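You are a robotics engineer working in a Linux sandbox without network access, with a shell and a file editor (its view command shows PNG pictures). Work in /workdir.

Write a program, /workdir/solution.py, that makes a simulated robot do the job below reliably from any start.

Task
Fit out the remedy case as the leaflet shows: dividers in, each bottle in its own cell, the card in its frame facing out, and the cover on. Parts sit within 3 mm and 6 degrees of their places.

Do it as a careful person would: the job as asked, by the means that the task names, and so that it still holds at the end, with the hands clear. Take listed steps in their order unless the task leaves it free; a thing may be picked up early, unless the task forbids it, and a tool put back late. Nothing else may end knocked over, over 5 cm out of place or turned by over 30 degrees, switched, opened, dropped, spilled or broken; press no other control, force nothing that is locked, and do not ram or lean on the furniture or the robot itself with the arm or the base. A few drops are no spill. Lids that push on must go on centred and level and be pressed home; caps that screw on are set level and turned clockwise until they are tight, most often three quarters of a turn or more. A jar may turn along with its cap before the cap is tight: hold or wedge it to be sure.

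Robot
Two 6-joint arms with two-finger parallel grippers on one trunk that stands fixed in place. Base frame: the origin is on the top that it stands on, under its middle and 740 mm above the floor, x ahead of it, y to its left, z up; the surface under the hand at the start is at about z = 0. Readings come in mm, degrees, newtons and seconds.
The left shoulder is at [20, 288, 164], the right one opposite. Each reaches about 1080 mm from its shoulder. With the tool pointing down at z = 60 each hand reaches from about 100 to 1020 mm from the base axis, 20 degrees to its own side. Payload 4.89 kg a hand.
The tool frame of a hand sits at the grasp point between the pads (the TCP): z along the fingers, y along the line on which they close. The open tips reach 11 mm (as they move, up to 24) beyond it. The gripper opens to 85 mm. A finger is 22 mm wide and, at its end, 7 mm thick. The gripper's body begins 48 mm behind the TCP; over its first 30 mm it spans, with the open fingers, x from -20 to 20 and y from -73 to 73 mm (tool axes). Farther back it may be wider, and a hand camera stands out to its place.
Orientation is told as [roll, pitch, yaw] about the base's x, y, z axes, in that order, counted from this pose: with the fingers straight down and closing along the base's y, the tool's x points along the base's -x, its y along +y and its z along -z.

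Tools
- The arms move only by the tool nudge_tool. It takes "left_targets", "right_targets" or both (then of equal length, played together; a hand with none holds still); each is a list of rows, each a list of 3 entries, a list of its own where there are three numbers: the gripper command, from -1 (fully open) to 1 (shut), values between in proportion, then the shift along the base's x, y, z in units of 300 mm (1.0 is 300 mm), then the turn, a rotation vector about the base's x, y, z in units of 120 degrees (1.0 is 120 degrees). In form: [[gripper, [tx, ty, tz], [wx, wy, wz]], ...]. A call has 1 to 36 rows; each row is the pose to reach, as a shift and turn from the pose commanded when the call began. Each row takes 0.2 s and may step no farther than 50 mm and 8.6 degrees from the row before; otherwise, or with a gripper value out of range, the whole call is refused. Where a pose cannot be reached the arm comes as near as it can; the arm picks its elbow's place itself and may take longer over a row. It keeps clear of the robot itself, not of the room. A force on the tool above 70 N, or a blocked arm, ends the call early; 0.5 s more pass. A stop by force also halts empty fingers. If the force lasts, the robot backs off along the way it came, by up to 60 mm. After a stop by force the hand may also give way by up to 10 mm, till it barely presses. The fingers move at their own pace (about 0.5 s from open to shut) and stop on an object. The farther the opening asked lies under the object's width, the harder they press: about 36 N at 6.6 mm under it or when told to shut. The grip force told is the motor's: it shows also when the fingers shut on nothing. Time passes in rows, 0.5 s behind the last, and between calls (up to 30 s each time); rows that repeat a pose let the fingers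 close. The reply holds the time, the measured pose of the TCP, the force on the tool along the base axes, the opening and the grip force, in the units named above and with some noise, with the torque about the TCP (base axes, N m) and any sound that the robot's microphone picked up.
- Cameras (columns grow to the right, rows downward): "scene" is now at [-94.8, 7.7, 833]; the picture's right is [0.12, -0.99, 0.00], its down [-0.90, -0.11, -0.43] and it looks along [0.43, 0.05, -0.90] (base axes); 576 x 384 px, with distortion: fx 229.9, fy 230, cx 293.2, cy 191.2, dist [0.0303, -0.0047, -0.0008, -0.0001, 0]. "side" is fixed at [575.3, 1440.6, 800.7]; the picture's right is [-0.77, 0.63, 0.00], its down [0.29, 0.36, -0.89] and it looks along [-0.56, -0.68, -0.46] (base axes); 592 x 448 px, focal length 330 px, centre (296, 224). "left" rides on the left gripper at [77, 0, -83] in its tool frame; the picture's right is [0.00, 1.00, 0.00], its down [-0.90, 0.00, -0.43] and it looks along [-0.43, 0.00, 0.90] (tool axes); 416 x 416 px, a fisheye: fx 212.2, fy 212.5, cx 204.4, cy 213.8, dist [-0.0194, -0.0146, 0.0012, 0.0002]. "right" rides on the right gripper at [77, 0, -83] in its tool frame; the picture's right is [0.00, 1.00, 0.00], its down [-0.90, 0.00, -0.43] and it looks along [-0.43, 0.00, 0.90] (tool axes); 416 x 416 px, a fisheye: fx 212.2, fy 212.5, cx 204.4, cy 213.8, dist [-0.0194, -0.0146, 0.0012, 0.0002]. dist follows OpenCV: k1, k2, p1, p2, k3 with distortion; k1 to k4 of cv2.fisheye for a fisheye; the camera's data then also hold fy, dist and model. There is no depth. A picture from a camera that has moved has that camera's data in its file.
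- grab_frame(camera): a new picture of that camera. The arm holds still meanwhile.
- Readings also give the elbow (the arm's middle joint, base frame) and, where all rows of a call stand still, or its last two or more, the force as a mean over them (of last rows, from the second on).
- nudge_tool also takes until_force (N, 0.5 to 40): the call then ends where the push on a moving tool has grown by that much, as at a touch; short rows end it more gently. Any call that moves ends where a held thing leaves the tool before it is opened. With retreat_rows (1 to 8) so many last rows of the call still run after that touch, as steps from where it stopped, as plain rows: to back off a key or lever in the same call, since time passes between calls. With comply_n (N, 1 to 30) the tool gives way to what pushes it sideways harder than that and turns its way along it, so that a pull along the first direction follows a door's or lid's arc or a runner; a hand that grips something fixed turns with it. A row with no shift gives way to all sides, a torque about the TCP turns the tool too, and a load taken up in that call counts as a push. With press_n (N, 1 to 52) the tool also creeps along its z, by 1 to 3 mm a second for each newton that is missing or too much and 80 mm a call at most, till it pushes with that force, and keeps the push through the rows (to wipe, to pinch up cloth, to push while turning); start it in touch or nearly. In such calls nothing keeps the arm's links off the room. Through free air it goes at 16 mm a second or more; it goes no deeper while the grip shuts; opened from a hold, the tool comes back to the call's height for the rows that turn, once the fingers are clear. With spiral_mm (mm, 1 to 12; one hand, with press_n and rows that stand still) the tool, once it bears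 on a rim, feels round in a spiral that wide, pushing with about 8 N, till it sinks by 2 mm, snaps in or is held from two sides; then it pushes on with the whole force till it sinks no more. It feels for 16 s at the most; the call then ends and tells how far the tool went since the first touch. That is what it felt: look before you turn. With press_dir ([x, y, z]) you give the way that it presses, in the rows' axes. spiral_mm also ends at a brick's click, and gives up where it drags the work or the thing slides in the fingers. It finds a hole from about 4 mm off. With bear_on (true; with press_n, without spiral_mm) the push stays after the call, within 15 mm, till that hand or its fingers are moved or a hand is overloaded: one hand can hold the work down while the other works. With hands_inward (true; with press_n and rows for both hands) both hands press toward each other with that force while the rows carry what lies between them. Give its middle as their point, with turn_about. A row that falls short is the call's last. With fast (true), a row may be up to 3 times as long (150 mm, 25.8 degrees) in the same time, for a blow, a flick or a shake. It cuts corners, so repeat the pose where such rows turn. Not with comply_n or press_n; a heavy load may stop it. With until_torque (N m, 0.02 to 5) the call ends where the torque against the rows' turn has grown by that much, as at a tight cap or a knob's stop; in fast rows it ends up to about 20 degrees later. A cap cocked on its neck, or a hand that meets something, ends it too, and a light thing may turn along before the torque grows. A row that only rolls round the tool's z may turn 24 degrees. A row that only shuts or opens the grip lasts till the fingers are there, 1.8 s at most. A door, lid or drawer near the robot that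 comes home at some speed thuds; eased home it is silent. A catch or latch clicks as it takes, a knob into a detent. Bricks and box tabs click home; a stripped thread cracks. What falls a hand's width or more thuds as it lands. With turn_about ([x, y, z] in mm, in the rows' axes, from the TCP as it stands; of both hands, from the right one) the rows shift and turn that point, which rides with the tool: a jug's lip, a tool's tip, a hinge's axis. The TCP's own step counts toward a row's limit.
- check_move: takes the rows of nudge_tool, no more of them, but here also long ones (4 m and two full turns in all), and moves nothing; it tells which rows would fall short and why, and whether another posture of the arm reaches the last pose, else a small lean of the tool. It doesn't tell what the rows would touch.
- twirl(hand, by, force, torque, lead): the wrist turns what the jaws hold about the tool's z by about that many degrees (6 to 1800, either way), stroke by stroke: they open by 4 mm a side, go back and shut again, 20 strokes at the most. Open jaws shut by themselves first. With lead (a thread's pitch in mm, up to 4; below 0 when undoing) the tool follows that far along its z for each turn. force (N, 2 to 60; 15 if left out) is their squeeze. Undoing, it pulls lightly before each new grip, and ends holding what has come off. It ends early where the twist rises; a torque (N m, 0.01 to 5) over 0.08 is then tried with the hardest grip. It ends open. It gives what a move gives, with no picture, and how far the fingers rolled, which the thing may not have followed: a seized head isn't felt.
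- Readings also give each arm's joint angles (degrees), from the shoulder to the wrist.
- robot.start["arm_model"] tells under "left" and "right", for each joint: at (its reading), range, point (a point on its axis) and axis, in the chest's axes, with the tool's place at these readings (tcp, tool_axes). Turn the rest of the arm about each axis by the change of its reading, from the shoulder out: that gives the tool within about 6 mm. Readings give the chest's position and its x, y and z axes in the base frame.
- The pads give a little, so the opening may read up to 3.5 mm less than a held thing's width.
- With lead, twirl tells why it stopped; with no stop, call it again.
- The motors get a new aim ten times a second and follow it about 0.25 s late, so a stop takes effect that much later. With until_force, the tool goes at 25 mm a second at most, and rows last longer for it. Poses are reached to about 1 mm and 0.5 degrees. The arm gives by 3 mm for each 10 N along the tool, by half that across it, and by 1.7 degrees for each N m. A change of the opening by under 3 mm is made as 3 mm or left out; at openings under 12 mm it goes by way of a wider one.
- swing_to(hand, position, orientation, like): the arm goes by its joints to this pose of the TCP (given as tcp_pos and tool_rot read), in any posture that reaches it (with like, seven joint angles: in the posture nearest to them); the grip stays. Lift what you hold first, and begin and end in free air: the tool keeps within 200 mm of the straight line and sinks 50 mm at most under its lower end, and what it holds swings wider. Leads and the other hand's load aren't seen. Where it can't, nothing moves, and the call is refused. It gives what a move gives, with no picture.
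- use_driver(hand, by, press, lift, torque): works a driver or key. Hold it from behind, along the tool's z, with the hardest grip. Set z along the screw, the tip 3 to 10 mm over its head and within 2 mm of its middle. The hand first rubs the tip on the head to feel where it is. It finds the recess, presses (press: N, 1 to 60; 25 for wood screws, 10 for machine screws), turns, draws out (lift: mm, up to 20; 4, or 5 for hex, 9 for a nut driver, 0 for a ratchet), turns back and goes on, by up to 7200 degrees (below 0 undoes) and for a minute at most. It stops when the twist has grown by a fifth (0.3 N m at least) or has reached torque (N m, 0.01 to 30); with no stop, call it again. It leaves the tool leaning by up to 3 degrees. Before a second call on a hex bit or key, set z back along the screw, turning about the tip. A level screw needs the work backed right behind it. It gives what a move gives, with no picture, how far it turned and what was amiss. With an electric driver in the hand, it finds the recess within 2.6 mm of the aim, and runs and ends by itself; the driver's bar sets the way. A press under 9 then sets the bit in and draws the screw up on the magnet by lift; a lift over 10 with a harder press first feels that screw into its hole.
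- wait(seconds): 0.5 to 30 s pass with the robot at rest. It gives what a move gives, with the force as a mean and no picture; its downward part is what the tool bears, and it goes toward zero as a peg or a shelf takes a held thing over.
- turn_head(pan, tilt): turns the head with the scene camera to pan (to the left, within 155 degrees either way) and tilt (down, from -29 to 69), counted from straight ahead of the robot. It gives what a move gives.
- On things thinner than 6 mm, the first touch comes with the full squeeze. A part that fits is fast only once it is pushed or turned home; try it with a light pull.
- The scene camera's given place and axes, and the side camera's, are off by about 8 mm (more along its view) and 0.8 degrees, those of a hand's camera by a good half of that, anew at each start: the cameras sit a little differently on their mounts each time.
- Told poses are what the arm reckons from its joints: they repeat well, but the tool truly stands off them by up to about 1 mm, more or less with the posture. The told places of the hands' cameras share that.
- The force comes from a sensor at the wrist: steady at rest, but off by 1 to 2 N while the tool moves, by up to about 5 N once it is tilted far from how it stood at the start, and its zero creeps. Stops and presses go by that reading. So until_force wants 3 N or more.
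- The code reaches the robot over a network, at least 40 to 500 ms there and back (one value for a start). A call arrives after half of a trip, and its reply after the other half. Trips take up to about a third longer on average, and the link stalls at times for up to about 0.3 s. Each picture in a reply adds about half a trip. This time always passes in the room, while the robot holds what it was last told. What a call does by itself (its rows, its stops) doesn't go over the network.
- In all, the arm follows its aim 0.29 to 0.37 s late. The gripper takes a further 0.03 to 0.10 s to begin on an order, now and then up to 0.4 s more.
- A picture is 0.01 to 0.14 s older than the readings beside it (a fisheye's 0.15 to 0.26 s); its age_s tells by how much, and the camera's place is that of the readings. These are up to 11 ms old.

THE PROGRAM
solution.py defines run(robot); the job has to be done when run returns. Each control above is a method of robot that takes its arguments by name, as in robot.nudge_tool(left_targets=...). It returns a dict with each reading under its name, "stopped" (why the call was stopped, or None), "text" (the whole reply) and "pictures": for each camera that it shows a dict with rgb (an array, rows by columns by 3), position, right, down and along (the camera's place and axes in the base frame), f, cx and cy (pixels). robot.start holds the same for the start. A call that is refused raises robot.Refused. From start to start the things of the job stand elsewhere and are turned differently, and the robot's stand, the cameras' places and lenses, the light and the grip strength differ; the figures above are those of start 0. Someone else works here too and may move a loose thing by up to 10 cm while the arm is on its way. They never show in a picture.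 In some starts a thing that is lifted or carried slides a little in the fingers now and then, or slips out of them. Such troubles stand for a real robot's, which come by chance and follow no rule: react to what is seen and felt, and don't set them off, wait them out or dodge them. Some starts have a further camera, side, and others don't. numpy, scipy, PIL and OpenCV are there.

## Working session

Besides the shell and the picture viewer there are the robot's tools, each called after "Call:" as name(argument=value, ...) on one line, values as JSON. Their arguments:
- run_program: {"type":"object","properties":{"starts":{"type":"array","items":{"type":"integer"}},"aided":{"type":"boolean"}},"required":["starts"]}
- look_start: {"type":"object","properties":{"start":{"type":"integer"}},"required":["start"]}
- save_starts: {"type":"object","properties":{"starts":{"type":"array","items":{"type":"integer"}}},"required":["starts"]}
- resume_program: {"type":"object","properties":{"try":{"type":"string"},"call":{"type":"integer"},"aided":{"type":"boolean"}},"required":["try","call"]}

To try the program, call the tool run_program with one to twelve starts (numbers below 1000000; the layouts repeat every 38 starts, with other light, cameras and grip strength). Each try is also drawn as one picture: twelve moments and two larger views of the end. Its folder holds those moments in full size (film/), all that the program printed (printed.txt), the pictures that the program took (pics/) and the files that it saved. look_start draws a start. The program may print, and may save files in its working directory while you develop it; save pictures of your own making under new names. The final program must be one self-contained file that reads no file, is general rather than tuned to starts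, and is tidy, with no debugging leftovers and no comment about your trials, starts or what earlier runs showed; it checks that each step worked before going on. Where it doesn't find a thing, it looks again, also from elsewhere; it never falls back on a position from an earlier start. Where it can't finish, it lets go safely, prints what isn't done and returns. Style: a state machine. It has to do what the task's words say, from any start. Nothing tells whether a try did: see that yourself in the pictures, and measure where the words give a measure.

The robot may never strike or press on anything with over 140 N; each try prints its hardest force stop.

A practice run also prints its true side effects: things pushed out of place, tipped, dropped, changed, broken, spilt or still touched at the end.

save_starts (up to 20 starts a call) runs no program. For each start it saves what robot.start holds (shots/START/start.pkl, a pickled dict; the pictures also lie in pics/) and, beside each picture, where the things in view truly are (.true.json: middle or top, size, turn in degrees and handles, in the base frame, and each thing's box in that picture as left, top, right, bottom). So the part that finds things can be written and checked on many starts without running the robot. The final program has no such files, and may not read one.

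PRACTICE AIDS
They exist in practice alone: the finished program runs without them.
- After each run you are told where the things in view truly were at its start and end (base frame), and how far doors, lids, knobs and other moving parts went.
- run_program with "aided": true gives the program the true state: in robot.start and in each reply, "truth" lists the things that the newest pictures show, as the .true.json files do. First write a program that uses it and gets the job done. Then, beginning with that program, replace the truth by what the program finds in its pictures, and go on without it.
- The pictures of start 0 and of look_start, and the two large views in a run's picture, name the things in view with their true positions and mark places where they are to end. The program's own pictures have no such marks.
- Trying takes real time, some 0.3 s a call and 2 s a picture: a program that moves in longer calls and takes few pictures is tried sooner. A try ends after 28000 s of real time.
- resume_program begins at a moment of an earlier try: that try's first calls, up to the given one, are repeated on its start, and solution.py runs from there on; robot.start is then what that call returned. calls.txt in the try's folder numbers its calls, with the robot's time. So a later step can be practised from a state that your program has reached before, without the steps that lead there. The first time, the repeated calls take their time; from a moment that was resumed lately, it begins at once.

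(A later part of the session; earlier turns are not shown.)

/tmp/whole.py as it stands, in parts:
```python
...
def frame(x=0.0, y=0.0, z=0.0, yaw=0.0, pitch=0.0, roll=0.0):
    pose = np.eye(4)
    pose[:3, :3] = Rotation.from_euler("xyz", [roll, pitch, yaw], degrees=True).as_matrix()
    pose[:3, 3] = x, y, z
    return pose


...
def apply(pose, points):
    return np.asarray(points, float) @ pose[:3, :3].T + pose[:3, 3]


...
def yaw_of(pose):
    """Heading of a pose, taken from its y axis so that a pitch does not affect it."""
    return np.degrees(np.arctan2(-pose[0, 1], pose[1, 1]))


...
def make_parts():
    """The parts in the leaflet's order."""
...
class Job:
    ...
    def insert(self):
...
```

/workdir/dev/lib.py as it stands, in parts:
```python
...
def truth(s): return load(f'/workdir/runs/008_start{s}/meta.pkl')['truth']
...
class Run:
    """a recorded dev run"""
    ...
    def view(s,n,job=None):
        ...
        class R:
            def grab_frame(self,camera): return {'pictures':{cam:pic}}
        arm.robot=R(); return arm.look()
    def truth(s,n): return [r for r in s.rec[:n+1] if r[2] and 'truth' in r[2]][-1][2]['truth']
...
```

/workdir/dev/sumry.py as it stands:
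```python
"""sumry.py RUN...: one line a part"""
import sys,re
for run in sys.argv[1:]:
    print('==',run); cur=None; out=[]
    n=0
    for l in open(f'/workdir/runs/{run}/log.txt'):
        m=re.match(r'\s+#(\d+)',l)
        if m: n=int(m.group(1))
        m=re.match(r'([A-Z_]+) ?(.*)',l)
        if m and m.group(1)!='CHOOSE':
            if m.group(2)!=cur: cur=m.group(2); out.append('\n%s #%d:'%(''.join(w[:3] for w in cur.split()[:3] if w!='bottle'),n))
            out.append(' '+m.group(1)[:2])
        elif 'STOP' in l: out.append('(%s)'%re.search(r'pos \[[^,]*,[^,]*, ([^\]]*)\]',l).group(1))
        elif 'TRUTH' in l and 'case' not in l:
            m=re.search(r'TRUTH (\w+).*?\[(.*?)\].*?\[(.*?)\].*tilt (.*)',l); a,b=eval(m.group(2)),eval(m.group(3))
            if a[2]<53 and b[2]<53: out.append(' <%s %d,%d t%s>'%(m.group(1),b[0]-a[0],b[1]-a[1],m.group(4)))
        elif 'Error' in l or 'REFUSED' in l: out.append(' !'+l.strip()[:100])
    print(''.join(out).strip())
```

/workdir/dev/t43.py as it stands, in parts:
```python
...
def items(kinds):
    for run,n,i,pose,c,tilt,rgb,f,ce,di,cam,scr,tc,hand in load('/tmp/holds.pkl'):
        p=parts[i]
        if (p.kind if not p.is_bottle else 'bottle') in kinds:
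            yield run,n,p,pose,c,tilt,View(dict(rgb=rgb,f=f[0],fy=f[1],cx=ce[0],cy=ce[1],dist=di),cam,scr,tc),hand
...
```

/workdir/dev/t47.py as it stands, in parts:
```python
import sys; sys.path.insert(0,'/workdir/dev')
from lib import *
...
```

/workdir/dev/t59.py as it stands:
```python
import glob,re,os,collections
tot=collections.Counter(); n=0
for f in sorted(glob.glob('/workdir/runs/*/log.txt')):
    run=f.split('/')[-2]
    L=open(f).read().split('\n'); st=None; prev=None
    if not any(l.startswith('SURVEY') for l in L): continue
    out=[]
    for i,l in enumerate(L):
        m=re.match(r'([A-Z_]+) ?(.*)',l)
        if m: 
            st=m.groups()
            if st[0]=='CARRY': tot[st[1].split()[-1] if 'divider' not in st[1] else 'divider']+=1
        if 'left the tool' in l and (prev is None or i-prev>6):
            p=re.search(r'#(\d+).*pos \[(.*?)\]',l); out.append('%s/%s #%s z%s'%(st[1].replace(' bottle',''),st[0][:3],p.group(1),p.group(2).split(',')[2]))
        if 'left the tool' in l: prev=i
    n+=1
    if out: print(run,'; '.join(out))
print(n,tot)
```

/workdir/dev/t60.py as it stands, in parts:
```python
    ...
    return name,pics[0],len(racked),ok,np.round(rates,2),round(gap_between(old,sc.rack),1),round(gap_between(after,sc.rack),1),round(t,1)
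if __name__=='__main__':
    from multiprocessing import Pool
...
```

Call:
run_program(starts=[47,50,55,61,38,46,56,57,59,60,63,64], aided=true)

```text
start 47: the program ran to its end; ended at 980 s after 452 calls; force stops 0; side effects: none; picture: runs/031_start47/film.png
truly, at the start (base frame, mm): walnut remedy case middle [294.0, 13.0, 24.0], turned -106.0 degrees; long divider middle [343.0, 291.0, 22.0], turned -78.0 degrees; long divider middle [378.0, 299.0, 22.0], turned -78.0 degrees; short divider middle [237.0, 268.0, 22.0], turned -78.0 degrees; short divider middle [272.0, 276.0, 22.0], turned -78.0 degrees; short divider middle [307.0, 284.0, 22.0], turned -78.0 degrees; yarrow dropper bottle middle [316.0, -156.0, 52.0], turned 112.0 degrees; arnica dropper bottle middle [402.0, -174.0, 52.0], turned 5.0 degrees; valerian dropper bottle middle [452.0, -280.0, 52.0], turned 33.0 degrees; nettle dropper bottle middle [219.0, -144.0, 52.0], turned -51.0 degrees; sage spray bottle middle [314.0, -269.0, 47.0], turned 96.0 degrees; chamomile spray bottle middle [441.0, -109.0, 47.0], turned 40.0 degrees; hawthorn spray bottle middle [87.0, 42.0, 47.0], turned 74.0 degrees; juniper spray bottle middle [97.0, -203.0, 47.0], turned 168.0 degrees; skullcap pill bottle middle [149.0, 67.0, 35.0], turned -54.0 degrees; fennel pill bottle middle [129.0, -86.0, 35.0], turned 162.0 degrees
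truly, at the end (base frame, mm): walnut remedy case middle [298.0, 8.0, 24.0], turned -105.0 degrees; long divider middle [280.0, 13.0, 24.0], turned -106.0 degrees; long divider middle [323.0, 1.0, 24.0], turned -106.0 degrees; short divider middle [313.0, 50.0, 24.0], turned -15.0 degrees; short divider middle [289.0, -35.0, 24.0], turned -15.0 degrees; short divider middle [302.0, 7.0, 24.0], turned -15.0 degrees; yarrow dropper bottle middle [361.0, 58.0, 60.0], turned 141.0 degrees; arnica dropper bottle middle [350.0, 17.0, 60.0], turned -25.0 degrees; valerian dropper bottle middle [338.0, -26.0, 60.0], turned 78.0 degrees; nettle dropper bottle middle [326.0, -68.0, 60.0], turned -36.0 degrees; sage spray bottle middle [319.0, 71.0, 55.0], turned 81.0 degrees; chamomile spray bottle middle [307.0, 28.0, 55.0], turned 40.0 degrees; hawthorn spray bottle middle [295.0, -13.0, 55.0], turned 44.0 degrees; juniper spray bottle middle [284.0, -56.0, 55.0], turned -117.0 degrees; skullcap pill bottle middle [276.0, 83.0, 43.0], turned -129.0 degrees; fennel pill bottle middle [265.0, 41.0, 43.0], turned -138.0 degrees
The case is fitted out.
calls 452 real 1691 cpu 110 tries 1111111111111111111

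start 50: the program ran to its end; ended at 1138 s after 562 calls; force stops 0; side effects: none; picture: runs/031_start50/film.png
truly, at the start (base frame, mm): walnut remedy case middle [290.0, 110.0, 24.0], turned -94.0 degrees; long divider middle [397.0, 363.0, 22.0], turned -94.0 degrees; long divider middle [433.0, 361.0, 22.0], turned -94.0 degrees; short divider middle [289.0, 370.0, 22.0], turned -94.0 degrees; short divider middle [325.0, 368.0, 22.0], turned -94.0 degrees; short divider middle [361.0, 365.0, 22.0], turned -94.0 degrees; yarrow dropper bottle middle [404.0, -64.0, 52.0], turned -114.0 degrees; arnica dropper bottle middle [159.0, 210.0, 52.0], turned -73.0 degrees; valerian dropper bottle middle [313.0, -202.0, 52.0], turned 102.0 degrees; nettle dropper bottle middle [122.0, -172.0, 52.0], turned 74.0 degrees; sage spray bottle middle [74.0, 45.0, 47.0], turned -63.0 degrees; chamomile spray bottle middle [477.0, -108.0, 47.0], turned 3.0 degrees; hawthorn spray bottle middle [221.0, -39.0, 47.0], turned 88.0 degrees; juniper spray bottle middle [183.0, -259.0, 47.0], turned -174.0 degrees; skullcap pill bottle middle [127.0, 109.0, 35.0], turned -9.0 degrees; fennel pill bottle middle [452.0, -167.0, 35.0], turned -61.0 degrees
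truly, at the end (base frame, mm): walnut remedy case middle [286.0, 112.0, 24.0], turned -95.0 degrees; long divider middle [268.0, 113.0, 24.0], turned 85.0 degrees; long divider middle [312.0, 110.0, 24.0], turned -95.0 degrees; short divider middle [293.0, 155.0, 24.0], turned 175.0 degrees; short divider middle [286.0, 68.0, 24.0], turned 175.0 degrees; short divider middle [290.0, 112.0, 24.0], turned 175.0 degrees; yarrow dropper bottle middle [337.0, 173.0, 60.0], turned -94.0 degrees; arnica dropper bottle middle [335.0, 129.0, 60.0], turned -109.0 degrees; valerian dropper bottle middle [333.0, 86.0, 60.0], turned 97.0 degrees; nettle dropper bottle middle [328.0, 43.0, 60.0], turned 85.0 degrees; sage spray bottle middle [295.0, 176.0, 55.0], turned 36.0 degrees; chamomile spray bottle middle [292.0, 133.0, 55.0], turned -3.0 degrees; hawthorn spray bottle middle [287.0, 90.0, 55.0], turned 98.0 degrees; juniper spray bottle middle [284.0, 45.0, 55.0], turned -148.0 degrees; skullcap pill bottle middle [250.0, 181.0, 43.0], turned -95.0 degrees; fennel pill bottle middle [247.0, 137.0, 43.0], turned -80.0 degrees
The case is fitted out.
calls 562 real 1937 cpu 124 tries 1111111111111351111

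start 55: the program ran to its end; ended at 978 s after 470 calls; force stops 0; side effects: none; picture: runs/031_start55/film.png
truly, at the start (base frame, mm): walnut remedy case middle [281.0, 129.0, 24.0], turned -87.0 degrees; long divider middle [339.0, 424.0, 22.0], turned -66.0 degrees; long divider middle [372.0, 439.0, 22.0], turned -66.0 degrees; short divider middle [240.0, 381.0, 22.0], turned -66.0 degrees; short divider middle [273.0, 395.0, 22.0], turned -66.0 degrees; short divider middle [306.0, 410.0, 22.0], turned -66.0 degrees; yarrow dropper bottle middle [414.0, -6.0, 52.0], turned -173.0 degrees; arnica dropper bottle middle [383.0, -249.0, 52.0], turned 38.0 degrees; valerian dropper bottle middle [139.0, -153.0, 52.0], turned -93.0 degrees; nettle dropper bottle middle [432.0, -88.0, 52.0], turned -157.0 degrees; sage spray bottle middle [297.0, -131.0, 47.0], turned 63.0 degrees; chamomile spray bottle middle [309.0, -54.0, 47.0], turned 37.0 degrees; hawthorn spray bottle middle [305.0, -194.0, 47.0], turned -59.0 degrees; juniper spray bottle middle [479.0, 4.0, 47.0], turned -129.0 degrees; skullcap pill bottle middle [301.0, -268.0, 35.0], turned 80.0 degrees; fennel pill bottle middle [101.0, -20.0, 35.0], turned -49.0 degrees
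truly, at the end (base frame, mm): walnut remedy case middle [287.0, 129.0, 24.0], turned -88.0 degrees; long divider middle [269.0, 129.0, 24.0], turned 92.0 degrees; long divider middle [313.0, 130.0, 24.0], turned -88.0 degrees; short divider middle [290.0, 173.0, 24.0], turned 2.0 degrees; short divider middle [292.0, 85.0, 24.0], turned 2.0 degrees; short divider middle [291.0, 129.0, 24.0], turned 2.0 degrees; yarrow dropper bottle middle [332.0, 197.0, 60.0], turned -156.0 degrees; arnica dropper bottle middle [333.0, 152.0, 60.0], turned 40.0 degrees; valerian dropper bottle middle [335.0, 108.0, 60.0], turned -76.0 degrees; nettle dropper bottle middle [337.0, 65.0, 60.0], turned -171.0 degrees; sage spray bottle middle [288.0, 195.0, 55.0], turned 98.0 degrees; chamomile spray bottle middle [290.0, 151.0, 55.0], turned 39.0 degrees; hawthorn spray bottle middle [292.0, 108.0, 55.0], turned -42.0 degrees; juniper spray bottle middle [294.0, 63.0, 55.0], turned -143.0 degrees; skullcap pill bottle middle [244.0, 193.0, 43.0], turned 112.0 degrees; fennel pill bottle middle [246.0, 149.0, 43.0], turned -151.0 degrees
The case is fitted out.
calls 470 real 1717 cpu 111 tries 1111111111111111211

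start 61: the program ran to its end; ended at 1150 s after 661 calls; force stops 0; side effects: none; picture: runs/031_start61/film.png
truly, at the start (base frame, mm): walnut remedy case middle [292.0, 163.0, 24.0], turned 93.0 degrees; long divider middle [323.0, 382.0, 22.0], turned -121.0 degrees; long divider middle [354.0, 364.0, 22.0], turned -121.0 degrees; short divider middle [231.0, 437.0, 22.0], turned -121.0 degrees; short divider middle [261.0, 419.0, 22.0], turned -121.0 degrees; short divider middle [292.0, 401.0, 22.0], turned -121.0 degrees; yarrow dropper bottle middle [173.0, -100.0, 52.0], turned 169.0 degrees; arnica dropper bottle middle [443.0, -60.0, 52.0], turned -163.0 degrees; valerian dropper bottle middle [253.0, -126.0, 52.0], turned -176.0 degrees; nettle dropper bottle middle [512.0, -15.0, 52.0], turned -121.0 degrees; sage spray bottle middle [161.0, -18.0, 47.0], turned -73.0 degrees; chamomile spray bottle middle [390.0, 14.0, 47.0], turned 116.0 degrees; hawthorn spray bottle middle [374.0, -90.0, 47.0], turned -120.0 degrees; juniper spray bottle middle [62.0, -133.0, 47.0], turned 64.0 degrees; skullcap pill bottle middle [343.0, -180.0, 35.0], turned 89.0 degrees; fennel pill bottle middle [162.0, 185.0, 35.0], turned -8.0 degrees
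truly, at the end (base frame, mm): walnut remedy case middle [286.0, 163.0, 24.0], turned 93.0 degrees; long divider middle [304.0, 164.0, 24.0], turned -87.0 degrees; long divider middle [260.0, 162.0, 24.0], turned 93.0 degrees; short divider middle [284.0, 120.0, 24.0], turned -177.0 degrees; short divider middle [280.0, 207.0, 24.0], turned -178.0 degrees; short divider middle [283.0, 164.0, 24.0], turned -177.0 degrees; yarrow dropper bottle middle [240.0, 94.0, 60.0], turned 171.0 degrees; arnica dropper bottle middle [239.0, 139.0, 60.0], turned -131.0 degrees; valerian dropper bottle middle [237.0, 182.0, 60.0], turned -144.0 degrees; nettle dropper bottle middle [235.0, 227.0, 60.0], turned -89.0 degrees; sage spray bottle middle [284.0, 97.0, 55.0], turned -131.0 degrees; chamomile spray bottle middle [283.0, 142.0, 55.0], turned 118.0 degrees; juniper spray bottle middle [278.0, 229.0, 55.0], turned 51.0 degrees; ginger pill bottle middle [325.0, 186.0, 43.0], turned 55.0 degrees; first aid card middle [360.0, 166.0, 35.0], turned 93.0 degrees; walnut case cover middle [282.0, 163.0, 92.0], turned -87.0 degrees
The case is fitted out.
calls 661 real 2031 cpu 155 tries 1111131111111221131

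start 38: the program ran to its end; ended at 890 s after 466 calls; force stops 0; side effects: none; picture: runs/031_start38/film.png
truly, at the start (base frame, mm): walnut remedy case middle [257.0, 46.0, 24.0], turned -86.0 degrees; long divider middle [299.0, 280.0, 22.0], turned -90.0 degrees; long divider middle [335.0, 280.0, 22.0], turned -90.0 degrees; short divider middle [191.0, 279.0, 22.0], turned -90.0 degrees; short divider middle [227.0, 279.0, 22.0], turned -90.0 degrees; short divider middle [263.0, 280.0, 22.0], turned -90.0 degrees; yarrow dropper bottle middle [176.0, -314.0, 52.0], turned 82.0 degrees; arnica dropper bottle middle [269.0, -102.0, 52.0], turned -89.0 degrees; valerian dropper bottle middle [247.0, -320.0, 52.0], turned 103.0 degrees; nettle dropper bottle middle [476.0, -310.0, 52.0], turned 32.0 degrees; sage spray bottle middle [351.0, -317.0, 47.0], turned 90.0 degrees; chamomile spray bottle middle [106.0, 67.0, 47.0], turned 80.0 degrees; hawthorn spray bottle middle [109.0, -131.0, 47.0], turned 107.0 degrees; juniper spray bottle middle [392.0, -110.0, 47.0], turned -91.0 degrees; skullcap pill bottle middle [335.0, -108.0, 35.0], turned 81.0 degrees; fennel pill bottle middle [96.0, -238.0, 35.0], turned -179.0 degrees
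truly, at the end (base frame, mm): walnut remedy case middle [259.0, 45.0, 24.0], turned -85.0 degrees; long divider middle [241.0, 44.0, 24.0], turned 95.0 degrees; long divider middle [285.0, 48.0, 24.0], turned -85.0 degrees; short divider middle [259.0, 90.0, 24.0], turned -175.0 degrees; short divider middle [267.0, 2.0, 24.0], turned 5.0 degrees; short divider middle [263.0, 45.0, 24.0], turned 5.0 degrees; arnica dropper bottle middle [304.0, 71.0, 60.0], turned -54.0 degrees; nettle dropper bottle middle [313.0, -17.0, 60.0], turned 97.0 degrees; sage spray bottle middle [257.0, 111.0, 55.0], turned 95.0 degrees; hawthorn spray bottle middle [264.0, 23.0, 55.0], turned 97.0 degrees; juniper spray bottle middle [268.0, -19.0, 55.0], turned -162.0 degrees; skullcap pill bottle middle [212.0, 108.0, 43.0], turned 56.0 degrees; fennel pill bottle middle [216.0, 64.0, 43.0], turned -145.0 degrees; cayenne pill bottle middle [223.0, -23.0, 43.0], turned -144.0 degrees; first aid card middle [185.0, 38.0, 35.0], turned -85.0 degrees; walnut case cover middle [263.0, 45.0, 92.0], turned -85.0 degrees
The case is fitted out.
calls 466 real 1641 cpu 117 tries 1111111111111111111

start 46: the program ran to its end; ended at 882 s after 455 calls; force stops 0; side effects: none; picture: runs/031_start46/film.png
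truly, at the start (base frame, mm): walnut remedy case middle [315.0, 63.0, 24.0], turned -89.0 degrees; long divider middle [293.0, 308.0, 22.0], turned -61.0 degrees; long divider middle [325.0, 326.0, 22.0], turned -61.0 degrees; short divider middle [199.0, 256.0, 22.0], turned -61.0 degrees; short divider middle [230.0, 273.0, 22.0], turned -61.0 degrees; short divider middle [262.0, 291.0, 22.0], turned -61.0 degrees; yarrow dropper bottle middle [125.0, -109.0, 52.0], turned 25.0 degrees; arnica dropper bottle middle [142.0, 85.0, 52.0], turned -1.0 degrees; valerian dropper bottle middle [207.0, -317.0, 52.0], turned 84.0 degrees; nettle dropper bottle middle [616.0, -209.0, 52.0], turned 90.0 degrees; sage spray bottle middle [294.0, -150.0, 47.0], turned 158.0 degrees; chamomile spray bottle middle [503.0, 271.0, 47.0], turned -57.0 degrees; hawthorn spray bottle middle [579.0, -283.0, 47.0], turned 164.0 degrees; juniper spray bottle middle [315.0, -246.0, 47.0], turned -131.0 degrees; skullcap pill bottle middle [410.0, -367.0, 35.0], turned 114.0 degrees; fennel pill bottle middle [240.0, -92.0, 35.0], turned -180.0 degrees
truly, at the end (base frame, mm): walnut remedy case middle [321.0, 59.0, 24.0], turned -89.0 degrees; long divider middle [303.0, 59.0, 24.0], turned -89.0 degrees; long divider middle [347.0, 60.0, 24.0], turned -89.0 degrees; short divider middle [325.0, 103.0, 24.0], turned 1.0 degrees; short divider middle [325.0, 15.0, 24.0], turned 1.0 degrees; short divider middle [325.0, 59.0, 24.0], turned 1.0 degrees; yarrow dropper bottle middle [369.0, 125.0, 60.0], turned 71.0 degrees; arnica dropper bottle middle [368.0, 81.0, 60.0], turned 0.0 degrees; valerian dropper bottle middle [369.0, 38.0, 60.0], turned 100.0 degrees; nettle dropper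 bottle middle [369.0, -6.0, 60.0], turned 136.0 degrees; sage spray bottle middle [324.0, 124.0, 55.0], turned 132.0 degrees; chamomile spray bottle middle [324.0, 81.0, 55.0], turned -97.0 degrees; hawthorn spray bottle middle [324.0, 38.0, 55.0], turned 120.0 degrees; juniper spray bottle middle [325.0, -7.0, 55.0], turned -100.0 degrees; skullcap pill bottle middle [279.0, 124.0, 43.0], turned 130.0 degrees; fennel pill bottle middle [281.0, 81.0, 43.0], turned -179.0 degrees
The case is fitted out.
calls 455 real 1603 cpu 109 tries 1111111111111111111

start 56: the program ran to its end; ended at 855 s after 469 calls; force stops 0; side effects: none; picture: runs/031_start56/film.png
truly, at the start (base frame, mm): walnut remedy case middle [319.0, -16.0, 24.0], turned -88.0 degrees; long divider middle [356.0, 234.0, 22.0], turned -66.0 degrees; long divider middle [389.0, 249.0, 22.0], turned -66.0 degrees; short divider middle [257.0, 190.0, 22.0], turned -66.0 degrees; short divider middle [290.0, 205.0, 22.0], turned -66.0 degrees; short divider middle [323.0, 220.0, 22.0], turned -66.0 degrees; yarrow dropper bottle middle [151.0, 48.0, 52.0], turned 96.0 degrees; arnica dropper bottle middle [527.0, -286.0, 52.0], turned 17.0 degrees; valerian dropper bottle middle [391.0, -373.0, 52.0], turned -121.0 degrees; nettle dropper bottle middle [244.0, -154.0, 52.0], turned -63.0 degrees; sage spray bottle middle [183.0, -80.0, 47.0], turned -36.0 degrees; chamomile spray bottle middle [82.0, -230.0, 47.0], turned 176.0 degrees; hawthorn spray bottle middle [313.0, -164.0, 47.0], turned -116.0 degrees; juniper spray bottle middle [47.0, -142.0, 47.0], turned -110.0 degrees; skullcap pill bottle middle [507.0, -216.0, 35.0], turned 93.0 degrees; fennel pill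 bottle middle [334.0, -249.0, 35.0], turned 28.0 degrees
truly, at the end (base frame, mm): walnut remedy case middle [324.0, -17.0, 24.0], turned -88.0 degrees; long divider middle [306.0, -18.0, 24.0], turned -88.0 degrees; long divider middle [350.0, -16.0, 24.0], turned 92.0 degrees; short divider middle [327.0, 27.0, 24.0], turned 2.0 degrees; short divider middle [330.0, -61.0, 24.0], turned 2.0 degrees; short divider middle [328.0, -17.0, 24.0], turned 2.0 degrees; yarrow dropper bottle middle [370.0, 50.0, 60.0], turned 112.0 degrees; arnica dropper bottle middle [371.0, 6.0, 60.0], turned 79.0 degrees; valerian dropper bottle middle [372.0, -38.0, 60.0], turned -14.0 degrees; nettle dropper bottle middle [374.0, -82.0, 60.0], turned -2.0 degrees; sage spray bottle middle [324.0, 49.0, 55.0], turned -80.0 degrees; chamomile spray bottle middle [327.0, 6.0, 55.0], turned -154.0 degrees; hawthorn spray bottle middle [328.0, -39.0, 55.0], turned -100.0 degrees; juniper spray bottle middle [330.0, -82.0, 55.0], turned -79.0 degrees; skullcap pill bottle middle [281.0, 48.0, 43.0], turned 109.0 degrees; fennel pill bottle middle [282.0, 5.0, 43.0], turned 44.0 degrees
The case is fitted out.
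calls 469 real 1635 cpu 122 tries 1111111111111111111

start 57: the program ran to its end; ended at 871 s after 458 calls; force stops 0; side effects: none; picture: runs/031_start57/film.png
truly, at the start (base frame, mm): walnut remedy case middle [277.0, 96.0, 24.0], turned -89.0 degrees; long divider middle [344.0, 368.0, 22.0], turned -71.0 degrees; long divider middle [378.0, 380.0, 22.0], turned -71.0 degrees; short divider middle [242.0, 332.0, 22.0], turned -71.0 degrees; short divider middle [276.0, 344.0, 22.0], turned -71.0 degrees; short divider middle [310.0, 356.0, 22.0], turned -71.0 degrees; yarrow dropper bottle middle [421.0, -79.0, 52.0], turned 99.0 degrees; arnica dropper bottle middle [276.0, -277.0, 52.0], turned 122.0 degrees; valerian dropper bottle middle [416.0, -165.0, 52.0], turned -81.0 degrees; sage spray bottle middle [527.0, -85.0, 47.0], turned -74.0 degrees; chamomile spray bottle middle [113.0, -238.0, 47.0], turned 62.0 degrees; hawthorn spray bottle middle [96.0, 29.0, 47.0], turned 165.0 degrees; juniper spray bottle middle [152.0, 47.0, 47.0], turned -90.0 degrees; skullcap pill bottle middle [495.0, -267.0, 35.0], turned -72.0 degrees; fennel pill bottle middle [344.0, -90.0, 35.0], turned -53.0 degrees; ginger pill bottle middle [399.0, -235.0, 35.0], turned 90.0 degrees
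truly, at the end (base frame, mm): walnut remedy case middle [284.0, 96.0, 24.0], turned -88.0 degrees; long divider middle [266.0, 95.0, 24.0], turned -88.0 degrees; long divider middle [310.0, 96.0, 24.0], turned 92.0 degrees; short divider middle [287.0, 139.0, 24.0], turned 2.0 degrees; short divider middle [289.0, 51.0, 24.0], turned 2.0 degrees; short divider middle [288.0, 95.0, 24.0], turned 2.0 degrees; yarrow dropper bottle middle [330.0, 161.0, 60.0], turned 116.0 degrees; arnica dropper bottle middle [331.0, 118.0, 60.0], turned 125.0 degrees; valerian dropper bottle middle [333.0, 75.0, 60.0], turned -94.0 degrees; nettle dropper bottle middle [334.0, 32.0, 60.0], turned -135.0 degrees; sage spray bottle middle [286.0, 160.0, 55.0], turned -72.0 degrees; chamomile spray bottle middle [288.0, 117.0, 55.0], turned 94.0 degrees; hawthorn spray bottle middle [287.0, 73.0, 55.0], turned -88.0 degrees; juniper spray bottle middle [290.0, 30.0, 55.0], turned -163.0 degrees; skullcap pill bottle middle [241.0, 160.0, 43.0], turned -72.0 degrees; fennel pill bottle middle [243.0, 115.0, 43.0], turned -37.0 degrees
The case is fitted out.
calls 458 real 1698 cpu 118 tries 1111111111111111111

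start 59: the program ran to its end; ended at 987 s after 460 calls; force stops 0; side effects: none; picture: runs/031_start59/film.png
truly, at the start (base frame, mm): walnut remedy case middle [291.0, 25.0, 24.0], turned -93.0 degrees; long divider middle [329.0, 288.0, 22.0], turned -107.0 degrees; long divider middle [363.0, 278.0, 22.0], turned -107.0 degrees; short divider middle [225.0, 319.0, 22.0], turned -107.0 degrees; short divider middle [260.0, 309.0, 22.0], turned -107.0 degrees; short divider middle [294.0, 298.0, 22.0], turned -107.0 degrees; yarrow dropper bottle middle [186.0, -118.0, 52.0], turned -173.0 degrees; arnica dropper bottle middle [370.0, -246.0, 52.0], turned -169.0 degrees; valerian dropper bottle middle [493.0, -250.0, 52.0], turned 171.0 degrees; nettle dropper bottle middle [280.0, -134.0, 52.0], turned -78.0 degrees; sage spray bottle middle [357.0, -359.0, 47.0], turned 156.0 degrees; chamomile spray bottle middle [453.0, 223.0, 47.0], turned 29.0 degrees; hawthorn spray bottle middle [125.0, -127.0, 47.0], turned 25.0 degrees; juniper spray bottle middle [249.0, -232.0, 47.0], turned 80.0 degrees; skullcap pill bottle middle [436.0, -148.0, 35.0], turned 154.0 degrees; fennel pill bottle middle [250.0, 185.0, 35.0], turned -57.0 degrees
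truly, at the end (base frame, mm): walnut remedy case middle [289.0, 30.0, 24.0], turned -92.0 degrees; long divider middle [271.0, 31.0, 24.0], turned 88.0 degrees; long divider middle [315.0, 29.0, 24.0], turned 88.0 degrees; short divider middle [294.0, 74.0, 24.0], turned 178.0 degrees; short divider middle [291.0, -14.0, 24.0], turned -2.0 degrees; short divider middle [293.0, 30.0, 24.0], turned 178.0 degrees; yarrow dropper bottle middle [338.0, 94.0, 60.0], turned -176.0 degrees; arnica dropper bottle middle [338.0, 50.0, 60.0], turned -112.0 degrees; valerian dropper bottle middle [335.0, 7.0, 60.0], turned -134.0 degrees; nettle dropper bottle middle [334.0, -37.0, 60.0], turned -51.0 degrees; sage spray bottle middle [296.0, 96.0, 55.0], turned 169.0 degrees; chamomile spray bottle middle [294.0, 52.0, 55.0], turned 27.0 degrees; hawthorn spray bottle middle [291.0, 9.0, 55.0], turned 23.0 degrees; juniper spray bottle middle [289.0, -36.0, 55.0], turned 107.0 degrees; skullcap pill bottle middle [250.0, 99.0, 43.0], turned 136.0 degrees; fennel pill bottle middle [249.0, 53.0, 43.0], turned -74.0 degrees
The case is fitted out.
calls 460 real 1783 cpu 112 tries 1111111111111111111

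start 60: the program ran to its end; ended at 938 s after 448 calls; force stops 0; side effects: none; picture: runs/031_start60/film.png
truly, at the start (base frame, mm): walnut remedy case middle [174.0, 64.0, 24.0], turned -95.0 degrees; long divider middle [368.0, 320.0, 22.0], turned -106.0 degrees; long divider middle [402.0, 310.0, 22.0], turned -106.0 degrees; short divider middle [264.0, 350.0, 22.0], turned -106.0 degrees; short divider middle [298.0, 340.0, 22.0], turned -106.0 degrees; short divider middle [333.0, 330.0, 22.0], turned -106.0 degrees; yarrow dropper bottle middle [255.0, -309.0, 52.0], turned 86.0 degrees; arnica dropper bottle middle [144.0, -114.0, 52.0], turned -47.0 degrees; valerian dropper bottle middle [401.0, -177.0, 52.0], turned 28.0 degrees; nettle dropper bottle middle [246.0, -149.0, 52.0], turned 59.0 degrees; sage spray bottle middle [382.0, -113.0, 47.0], turned -125.0 degrees; chamomile spray bottle middle [320.0, 161.0, 47.0], turned 101.0 degrees; hawthorn spray bottle middle [446.0, -249.0, 47.0], turned -93.0 degrees; juniper spray bottle middle [511.0, -58.0, 47.0], turned -56.0 degrees; skullcap pill bottle middle [335.0, -188.0, 35.0], turned -175.0 degrees; fennel pill bottle middle [316.0, -90.0, 35.0], turned -73.0 degrees
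truly, at the end (base frame, mm): walnut remedy case middle [169.0, 66.0, 24.0], turned -95.0 degrees; long divider middle [151.0, 68.0, 24.0], turned 85.0 degrees; long divider middle [195.0, 64.0, 24.0], turned -95.0 degrees; short divider middle [177.0, 110.0, 24.0], turned 175.0 degrees; short divider middle [169.0, 22.0, 24.0], turned 175.0 degrees; short divider middle [173.0, 66.0, 24.0], turned 175.0 degrees; yarrow dropper bottle middle [223.0, 128.0, 60.0], turned 141.0 degrees; arnica dropper bottle middle [218.0, 85.0, 60.0], turned -38.0 degrees; valerian dropper bottle middle [215.0, 41.0, 60.0], turned 68.0 degrees; nettle dropper bottle middle [212.0, -3.0, 60.0], turned 84.0 degrees; sage spray bottle middle [179.0, 132.0, 55.0], turned -161.0 degrees; chamomile spray bottle middle [175.0, 88.0, 55.0], turned 82.0 degrees; hawthorn spray bottle middle [171.0, 44.0, 55.0], turned -54.0 degrees; skullcap pill bottle middle [135.0, 136.0, 43.0], turned 165.0 degrees; fennel pill bottle middle [131.0, 91.0, 43.0], turned -64.0 degrees; ginger pill bottle middle [128.0, 47.0, 43.0], turned 38.0 degrees
The case is fitted out.
calls 448 real 1648 cpu 103 tries 1111111111111111111

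start 63: the program ran to its end; ended at 977 s after 472 calls; force stops 0; side effects: none; picture: runs/031_start63/film.png
truly, at the start (base frame, mm): walnut remedy case middle [306.0, 40.0, 24.0], turned -90.0 degrees; long divider middle [314.0, 334.0, 22.0], turned -59.0 degrees; long divider middle [345.0, 353.0, 22.0], turned -59.0 degrees; short divider middle [221.0, 279.0, 22.0], turned -59.0 degrees; short divider middle [252.0, 298.0, 22.0], turned -59.0 degrees; short divider middle [283.0, 316.0, 22.0], turned -59.0 degrees; yarrow dropper bottle middle [144.0, -170.0, 52.0], turned 175.0 degrees; arnica dropper bottle middle [137.0, 160.0, 52.0], turned 95.0 degrees; valerian dropper bottle middle [195.0, 66.0, 52.0], turned -86.0 degrees; nettle dropper bottle middle [392.0, -237.0, 52.0], turned 51.0 degrees; sage spray bottle middle [64.0, -137.0, 47.0], turned -103.0 degrees; chamomile spray bottle middle [506.0, -129.0, 47.0], turned 173.0 degrees; hawthorn spray bottle middle [325.0, -239.0, 47.0], turned -61.0 degrees; juniper spray bottle middle [245.0, -184.0, 47.0], turned 58.0 degrees; skullcap pill bottle middle [298.0, -112.0, 35.0], turned -126.0 degrees; fennel pill bottle middle [189.0, -277.0, 35.0], turned -96.0 degrees
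truly, at the end (base frame, mm): walnut remedy case middle [311.0, 37.0, 24.0], turned -89.0 degrees; long divider middle [293.0, 37.0, 24.0], turned -89.0 degrees; long divider middle [337.0, 38.0, 24.0], turned -89.0 degrees; short divider middle [314.0, 81.0, 24.0], turned 0.0 degrees; short divider middle [315.0, -7.0, 24.0], turned 0.0 degrees; short divider middle [315.0, 37.0, 24.0], turned 0.0 degrees; arnica dropper bottle middle [358.0, 59.0, 60.0], turned 80.0 degrees; valerian dropper bottle middle [358.0, 15.0, 60.0], turned -100.0 degrees; nettle dropper bottle middle [359.0, -28.0, 60.0], turned 52.0 degrees; sage spray bottle middle [315.0, 103.0, 55.0], turned -57.0 degrees; hawthorn spray bottle middle [315.0, 15.0, 55.0], turned -45.0 degrees; cayenne pill bottle middle [270.0, -29.0, 43.0], turned -133.0 degrees; first aid card middle [236.0, 37.0, 35.0], turned -89.0 degrees; walnut case cover middle [314.0, 37.0, 92.0], turned -89.0 degrees
The case is fitted out.
calls 472 real 1742 cpu 109 tries 1111211111111111111

start 64: the program ran to its end; ended at 926 s after 475 calls; force stops 0; side effects: none; picture: runs/031_start64/film.png
truly, at the start (base frame, mm): walnut remedy case middle [275.0, 64.0, 24.0], turned -95.0 degrees; long divider middle [419.0, 243.0, 22.0], turned -104.0 degrees; long divider middle [453.0, 234.0, 22.0], turned -104.0 degrees; short divider middle [314.0, 269.0, 22.0], turned -104.0 degrees; short divider middle [349.0, 260.0, 22.0], turned -104.0 degrees; short divider middle [384.0, 252.0, 22.0], turned -104.0 degrees; yarrow dropper bottle middle [131.0, 21.0, 52.0], turned -96.0 degrees; arnica dropper bottle middle [199.0, -191.0, 52.0], turned 152.0 degrees; valerian dropper bottle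 middle [522.0, -177.0, 52.0], turned -157.0 degrees; nettle dropper bottle middle [305.0, -312.0, 52.0], turned -96.0 degrees; sage spray bottle middle [129.0, -192.0, 47.0], turned 7.0 degrees; chamomile spray bottle middle [234.0, -252.0, 47.0], turned 100.0 degrees; hawthorn spray bottle middle [535.0, -286.0, 47.0], turned 15.0 degrees; juniper spray bottle middle [351.0, -189.0, 47.0], turned -27.0 degrees; skullcap pill bottle middle [385.0, -252.0, 35.0], turned 8.0 degrees; fennel pill bottle middle [358.0, -125.0, 35.0], turned -167.0 degrees
truly, at the end (base frame, mm): walnut remedy case middle [268.0, 65.0, 24.0], turned -95.0 degrees; long divider middle [250.0, 66.0, 24.0], turned -94.0 degrees; long divider middle [294.0, 62.0, 24.0], turned 86.0 degrees; short divider middle [276.0, 108.0, 24.0], turned 175.0 degrees; short divider middle [269.0, 20.0, 24.0], turned 176.0 degrees; short divider middle [272.0, 64.0, 24.0], turned 176.0 degrees; valerian dropper bottle middle [314.0, 40.0, 60.0], turned -176.0 degrees; nettle dropper bottle middle [310.0, -5.0, 60.0], turned -100.0 degrees; chamomile spray bottle middle [274.0, 86.0, 55.0], turned 111.0 degrees; hawthorn spray bottle middle [270.0, 42.0, 55.0], turned 56.0 degrees; juniper spray bottle middle [267.0, -2.0, 55.0], turned -1.0 degrees; fennel pill bottle middle [230.0, 89.0, 43.0], turned -156.0 degrees; first aid card middle [194.0, 71.0, 35.0], turned -94.0 degrees; walnut case cover middle [273.0, 64.0, 92.0], turned -95.0 degrees
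The case is fitted out.
calls 475 real 1705 cpu 113 tries 1111111111111111113
```

```bash
cd /workdir; python3 dev/sumry.py $(ls runs | grep ^031) | grep -Ev '^[a-z0-9]+ #[0-9]+: AP GR CA IN(\([0-9.]+\))+ RE CH$|#0: SU$' | cut -c1-330; python3 dev/errs.py 031; python3 dev/t59.py | grep ^031
```

```text
== 031_start38
car #400: IN AP GR CA IN(91.4) RE CH
cov #438: AP GR CA IN(154.6)(146.8) RE CH FI
== 031_start46
car #383: IN AP GR CA IN(88.9) RE CH
cov #427: AP GR CA IN(154.6)(146.9) RE CH FI
== 031_start47
car #381: IN AP GR CA IN(88.8) RE CH
cov #424: AP GR CA IN(154.4)(146.6) RE CH FI
== 031_start50
blupil #313: AP GR CA(136.0) RE SE AP GR CA IN(87.1) RE CH
grepil #369: AP GR CA(167.4) <fennel -44,27 t90> RE SE AP GR SE(33.9) <fennel 1,0 t90> <fennel 0,2 t90> AP GR SE(80.6) AP GR CA IN(86.6) RE CH
car #492: IN AP GR CA IN(89.2) RE CH
cov #534: AP GR CA IN(154.2)(146.2) RE CH FI
== 031_start55
car #381: IN
car #404: IN AP GR CA IN(91.7) RE CH
cov #442: AP GR CA IN(155.3)(147.3) RE CH FI
== 031_start56
bluspr #299: AP GR <juniper -2,0 t1> CA IN(95.2) RE CH
car #384: IN AP GR CA IN(89.3)(83.5)(83.7)(85.2)(85.2)(85.2)(85.1)(85.1)(85.3) RE CH
cov #441: AP GR CA IN(155.2)(147.2) RE CH FI
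== 031_start57
car #383: IN AP GR CA IN(89.4)(85.7)(85.4) RE CH
cov #430: AP GR CA IN(155.4)(147.6) RE CH FI
== 031_start59
car #386: IN AP GR CA IN(89.4) RE CH
cov #428: AP GR CA IN(154.7)(149.1)(147.1) RE CH FI
== 031_start60
car #382: IN AP GR CA IN(88.7) RE CH
cov #420: AP GR CA IN(154.5)(146.7) RE CH FI
== 031_start61
car #387: IN
car #427: IN
car #450: IN
car #473: IN AP SE AP MA SE AP GR CA IN(91.2) RE CH
cov #633: AP GR CA IN(154.7)(146.6) RE CH FI
== 031_start63
shodiv3 #148: AP GR CA IN(84.4)(61.1)(56.3)(56.0) CA IN RE CH
car #403: IN AP GR CA IN(90.4) RE CH
cov #444: AP GR CA IN(153.2)(146.3) RE CH FI
== 031_start64
redspr #283: AP GR <hawthorn 0,-2 t1> CA IN(95.2) RE CH
car #396: IN AP GR CA IN(89.3) RE CH
cov #434: AP GR AP AP GR CA IN(154.2)(146.8) RE CH FI
38 2.1 1.3 0.6 1.3 1.1 0.7 0.7 1.5 2.2 1.5
46 1.3 1.0 0.4 1.0 1.1 0.7 1.6 1.0 1.1 0.7
47 1.4 0.2 0.7 1.2 0.3 0.6 1.7 1.1 1.0 1.4
50 2.3 1.2 0.9 0.9 1.5 0.6 1.3 1.1 1.4 0.9
55 1.3 1.4 0.7 0.6 1.2 0.4 0.9 1.2 1.5 1.0
56 0.7 0.7 1.0 0.8 1.7 0.9 0.8 0.9 0.8 1.9
57 2.7 1.7 0.7 0.4 2.1 1.4 2.1 0.4 0.9 1.6
59 1.2 0.5 1.4 1.0 0.9 0.3 1.7 1.9 2.1 0.8
60 0.6 1.4 1.0 1.2 0.7 0.4 0.3 1.3 0.8 0.3
61 1.3 0.1 0.9 0.3 0.8 1.2 1.3 1.2 0.8 1.6
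63 0.7 1.0 1.5 1.0 1.0 0.3 0.3 1.4 0.6 0.9
64 1.8 0.6 0.6 1.1 0.5 0.7 0.8 0.8 1.2 0.9
031_start50 blue pill/CAR #322 z 136.0; green pill/CAR #378 z 167.4
```

```bash
cd /workdir/dev; cat > errs2.py <<'E'
"""errs2.py RUNNO...: true offsets of the bottles at the end, with the case fitted to all its fixed parts"""
import sys; sys.path.insert(0,'/workdir/dev')
from lib import *
NAMES='yarrow arnica valerian nettle sage chamomile hawthorn juniper skullcap fennel ginger cayenne'.split()
HOMES=[p.home[:2,3] for p in make_parts() if p.is_bottle]
def true_case(tr,guess):
    """least squares from the told places"""
    T=guess
    obs=[]
    for t in tr:
        c=np.array(t['centre']); l=apply(inv(T),c)
        if 'remedy' in t['name']: obs.append(((0,-4),c,(1,1)))
        elif 'divider' in t['name'] and abs(c[2]-24)<2 and norm(l[:2])<60:
            opts=[(0,22),(0,-22)] if 'long' in t['name'] else [(0,0),(44,0),(-44,0)]
            obs.append((min(opts,key=lambda o:norm(l[:2]-o)),c,(0.7,0.9) if 'long' in t['name'] else (0.9,0.7)))
    def res(v):
        M=frame(v[0],v[1],0,v[2]); return np.r_[np.concatenate([(apply(inv(M),c)[:2]-o)*w for o,c,w in obs]),(v[2]-yaw_of(guess))*1.5]
    v=least_squares(res,[*T[:2,3],yaw_of(T)]).x
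    return frame(v[0],v[1],0,v[2])
def at(r,n):
    job=r.job(n); tr=r.truth(n)
    if not any('remedy' in t['name'] for t in tr): return None,{}
    T=true_case(tr,job.scene.case); out={}
    for t in tr:
        nm=t['name'].split()[0]
        if nm in NAMES and t['centre'][2]<62:
            e=apply(inv(T),t['centre'])[:2]-HOMES[NAMES.index(nm)]
            if norm(e)<8: out[nm]=e
    return T,out
def final(r,n0=None,n1=None):
    acc={}
    for n in range(n1 or len(r.rec)-1,n0 or 0,-1):
        if r.rec[n][0]=='grab_frame' and 'truth' in r.rec[n][2]:
            T,out=at(r,n)
            for k,v in out.items(): acc.setdefault(k,v)
            if len(acc)==12: break
    return acc
if __name__=='__main__':
    E={n:[] for n in NAMES}
    for no in sys.argv[1:]:
        for d in sorted(glob.glob(f'/workdir/runs/{no}_start*'),key=lambda d:int(d.split('start')[1])):
            r=Run(os.path.basename(d))
            if not r.job(len(r.rec)-1).scene.cover.fitted: continue
            e=final(r)
            print(d.split('/')[-1],' '.join('%.1f'%norm(e[n]) if n in e else ' - ' for n in NAMES))
            for n in e: E[n].append(e[n])
    for n in NAMES:
        a=np.array(E[n]); print(n,len(a),a.mean(0),a.std(0))
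    a=np.concatenate([np.array(v) for v in E.values()]); print(len(a),np.sqrt((a**2).mean(0)),np.percentile(norm(a,axis=1),[50,90,99,100]))
E
python3 errs2.py 029 030 031
```

```text
Traceback (most recent call last):
ValueError: not enough values to unpack (expected 2, got 0)

During handling of the above exception, another exception occurred:

Traceback (most recent call last):
  File "/workdir/dev/errs2.py", line 44, in <module>
    e=final(r)
  File "/workdir/dev/errs2.py", line 34, in final
    T,out=at(r,n)
          ~~^^^^^
  File "/workdir/dev/errs2.py", line 23, in at
    T=true_case(tr,job.scene.case); out={}
  File "/workdir/dev/errs2.py", line 11, in true_case
    c=np.array(t['centre']); l=apply(inv(T),c)
                                     ~~~^^^
numpy.linalg.LinAlgError: 0-dimensional array given. Array must be at least two-dimensional
```

```bash
cd /workdir/dev; sed -i "s/    if not any('remedy' in t\['name'\] for t in tr): return None,{}/    if job.scene.case is None or not any('remedy' in t['name'] for t in tr): return None,{}/; s/for n in range(n1 or len(r.rec)-1,n0 or 0,-1):/for n in range(n1 or len(r.rec)-1,n0 or len(r.rec)-260,-1):/" errs2.py; python3 errs2.py 029 030 031
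```

```text
029_start1 1.4 0.1 0.1 0.1 0.1 1.0 1.0 0.9 0.1 1.0  -   - 
029_start2 1.3 1.2 1.4 1.5 0.7 0.9 1.4 1.7 1.3 1.4  -   - 
029_start3 0.8 0.7 1.2 1.4 1.1 1.0 1.2 2.1 0.8 0.4  -   - 
029_start14 0.7 0.4 0.9 1.0 0.7 1.2 0.2 1.3 1.5 1.6  -   - 
029_start16 0.5 0.8 0.2 0.4 0.3 0.8 0.6 0.7 1.3 1.2  -   - 
029_start20 0.8 0.9 0.8 1.3 1.2 0.6 0.7 1.2 0.9 0.7  -   - 
029_start23 0.5 1.0 0.5 0.8 0.7 1.3 0.4 0.4 0.6 0.1  -   - 
029_start24 1.1 1.1 1.2 0.7 0.3 1.1 1.8 0.3 0.8 0.9  -   - 
030_start42 0.7 0.7 0.7 1.6 0.7 0.7 0.7 0.8 0.8 1.6  -   - 
030_start44 1.3 1.1 2.1 1.3 0.8 0.8 1.5 1.7 0.6 0.9  -   - 
030_start45 0.8 0.9 1.0 1.0 0.5 0.8 0.8 1.1 0.8 1.0  -   - 
030_start48 0.2 0.3 0.9 0.4 0.9 1.0 1.1 0.3 0.2 1.2  -   - 
030_start49 1.8 1.1 0.8 1.0 1.1 0.9 0.7 0.3 1.0 0.8  -   - 
030_start51 1.3 2.0 1.5 2.2 0.1 1.0 0.9 1.1 1.6 1.6  -   - 
030_start53 1.2 1.4 1.6 0.8 1.3 0.5 1.6 0.8 1.4 1.5  -   - 
030_start58 1.2 1.2 0.5 0.5 1.2 0.3 0.6 0.5 1.5 0.5  -   - 
031_start38 1.6 0.9 0.8 1.5 0.8 0.8 1.0 1.1 1.9 1.2  -   - 
031_start46 1.4 1.0 1.2 0.9 1.1 0.6 1.5 0.9 1.0 0.7  -   - 
031_start47 1.3 0.4 0.4 0.5 0.3 0.4 1.9 0.5 0.6 1.1  -   - 
031_start50 2.2 1.2 1.0 0.8 1.4 0.7 1.2 1.0 1.6 0.8  -   - 
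031_start55 1.1 1.3 0.7 0.6 1.0 0.3 1.0 1.2 1.3 0.9  -   - 
031_start56 0.5 0.4 0.3 0.8 2.5 1.1 0.3 1.2 1.5 1.7  -   - 
031_start57 1.4 0.6 1.1 2.1 1.6 0.5 1.4 1.1 2.0 1.7  -   - 
031_start59 1.1 0.5 1.9 0.4 1.0 1.1 1.7 1.0 2.0 0.8  -   - 
031_start60 0.6 1.2 0.8 0.7 0.4 0.2 0.1 1.1 0.5 0.7  -   - 
031_start61 1.2 0.7 1.6 0.6 1.2 0.4 1.9 1.3 1.1 1.2  -   - 
031_start63 1.0 0.5 1.2 0.9 1.2 0.5 0.4 1.1 0.4 0.7  -   - 
031_start64 1.7 0.5 0.9 1.3 0.2 0.4 0.5 0.5 1.1 0.5  -   - 
yarrow 28 [ 0.4  -0.43] [0.55 0.87]
arnica 28 [ 0.19 -0.24] [0.68 0.58]
valerian 28 [ 0.01 -0.28] [0.68 0.81]
nettle 28 [-0.31 -0.26] [0.66 0.75]
sage 28 [ 0.16 -0.08] [0.65 0.76]
chamomile 28 [-0.08 -0.05] [0.62 0.51]
hawthorn 28 [-0.23 -0.36] [0.59 0.86]
juniper 28 [-0.28 -0.22] [0.65 0.77]
skullcap 28 [ 0.   -0.37] [0.68 0.9 ]
fennel 28 [ 0.04 -0.53] [0.66 0.7 ]
ginger 0 nan nan
cayenne 0 nan nan/workdir/dev/errs2.py:48: RuntimeWarning: Mean of empty slice.
  a=np.array(E[n]); print(n,len(a),a.mean(0),a.std(0))
numpy/_core/_methods.py:144: RuntimeWarning: invalid value encountered in scalar divide
  ret = ret.dtype.type(ret / rcount)
numpy/_core/_methods.py:222: RuntimeWarning: Degrees of freedom <= 0 for slice
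  ret = _var(a, axis=axis, dtype=dtype, out=out, ddof=ddof,
numpy/_core/_methods.py:180: RuntimeWarning: invalid value encountered in divide
  arrmean = um.true_divide(arrmean, div, out=arrmean,
numpy/_core/_methods.py:214: RuntimeWarning: invalid value encountered in scalar divide
  ret = ret.dtype.type(ret / rcount)
Traceback (most recent call last):
  File "/workdir/dev/errs2.py", line 49, in <module>
    a=np.concatenate([np.array(v) for v in E.values()]); print(len(a),np.sqrt((a**2).mean(0)),np.percentile(norm(a,axis=1),[50,90,99,100]))
ValueError: all the input arrays must have same number of dimensions, but the array at index 0 has 2 dimension(s) and the array at index 10 has 1 dimension(s)
```

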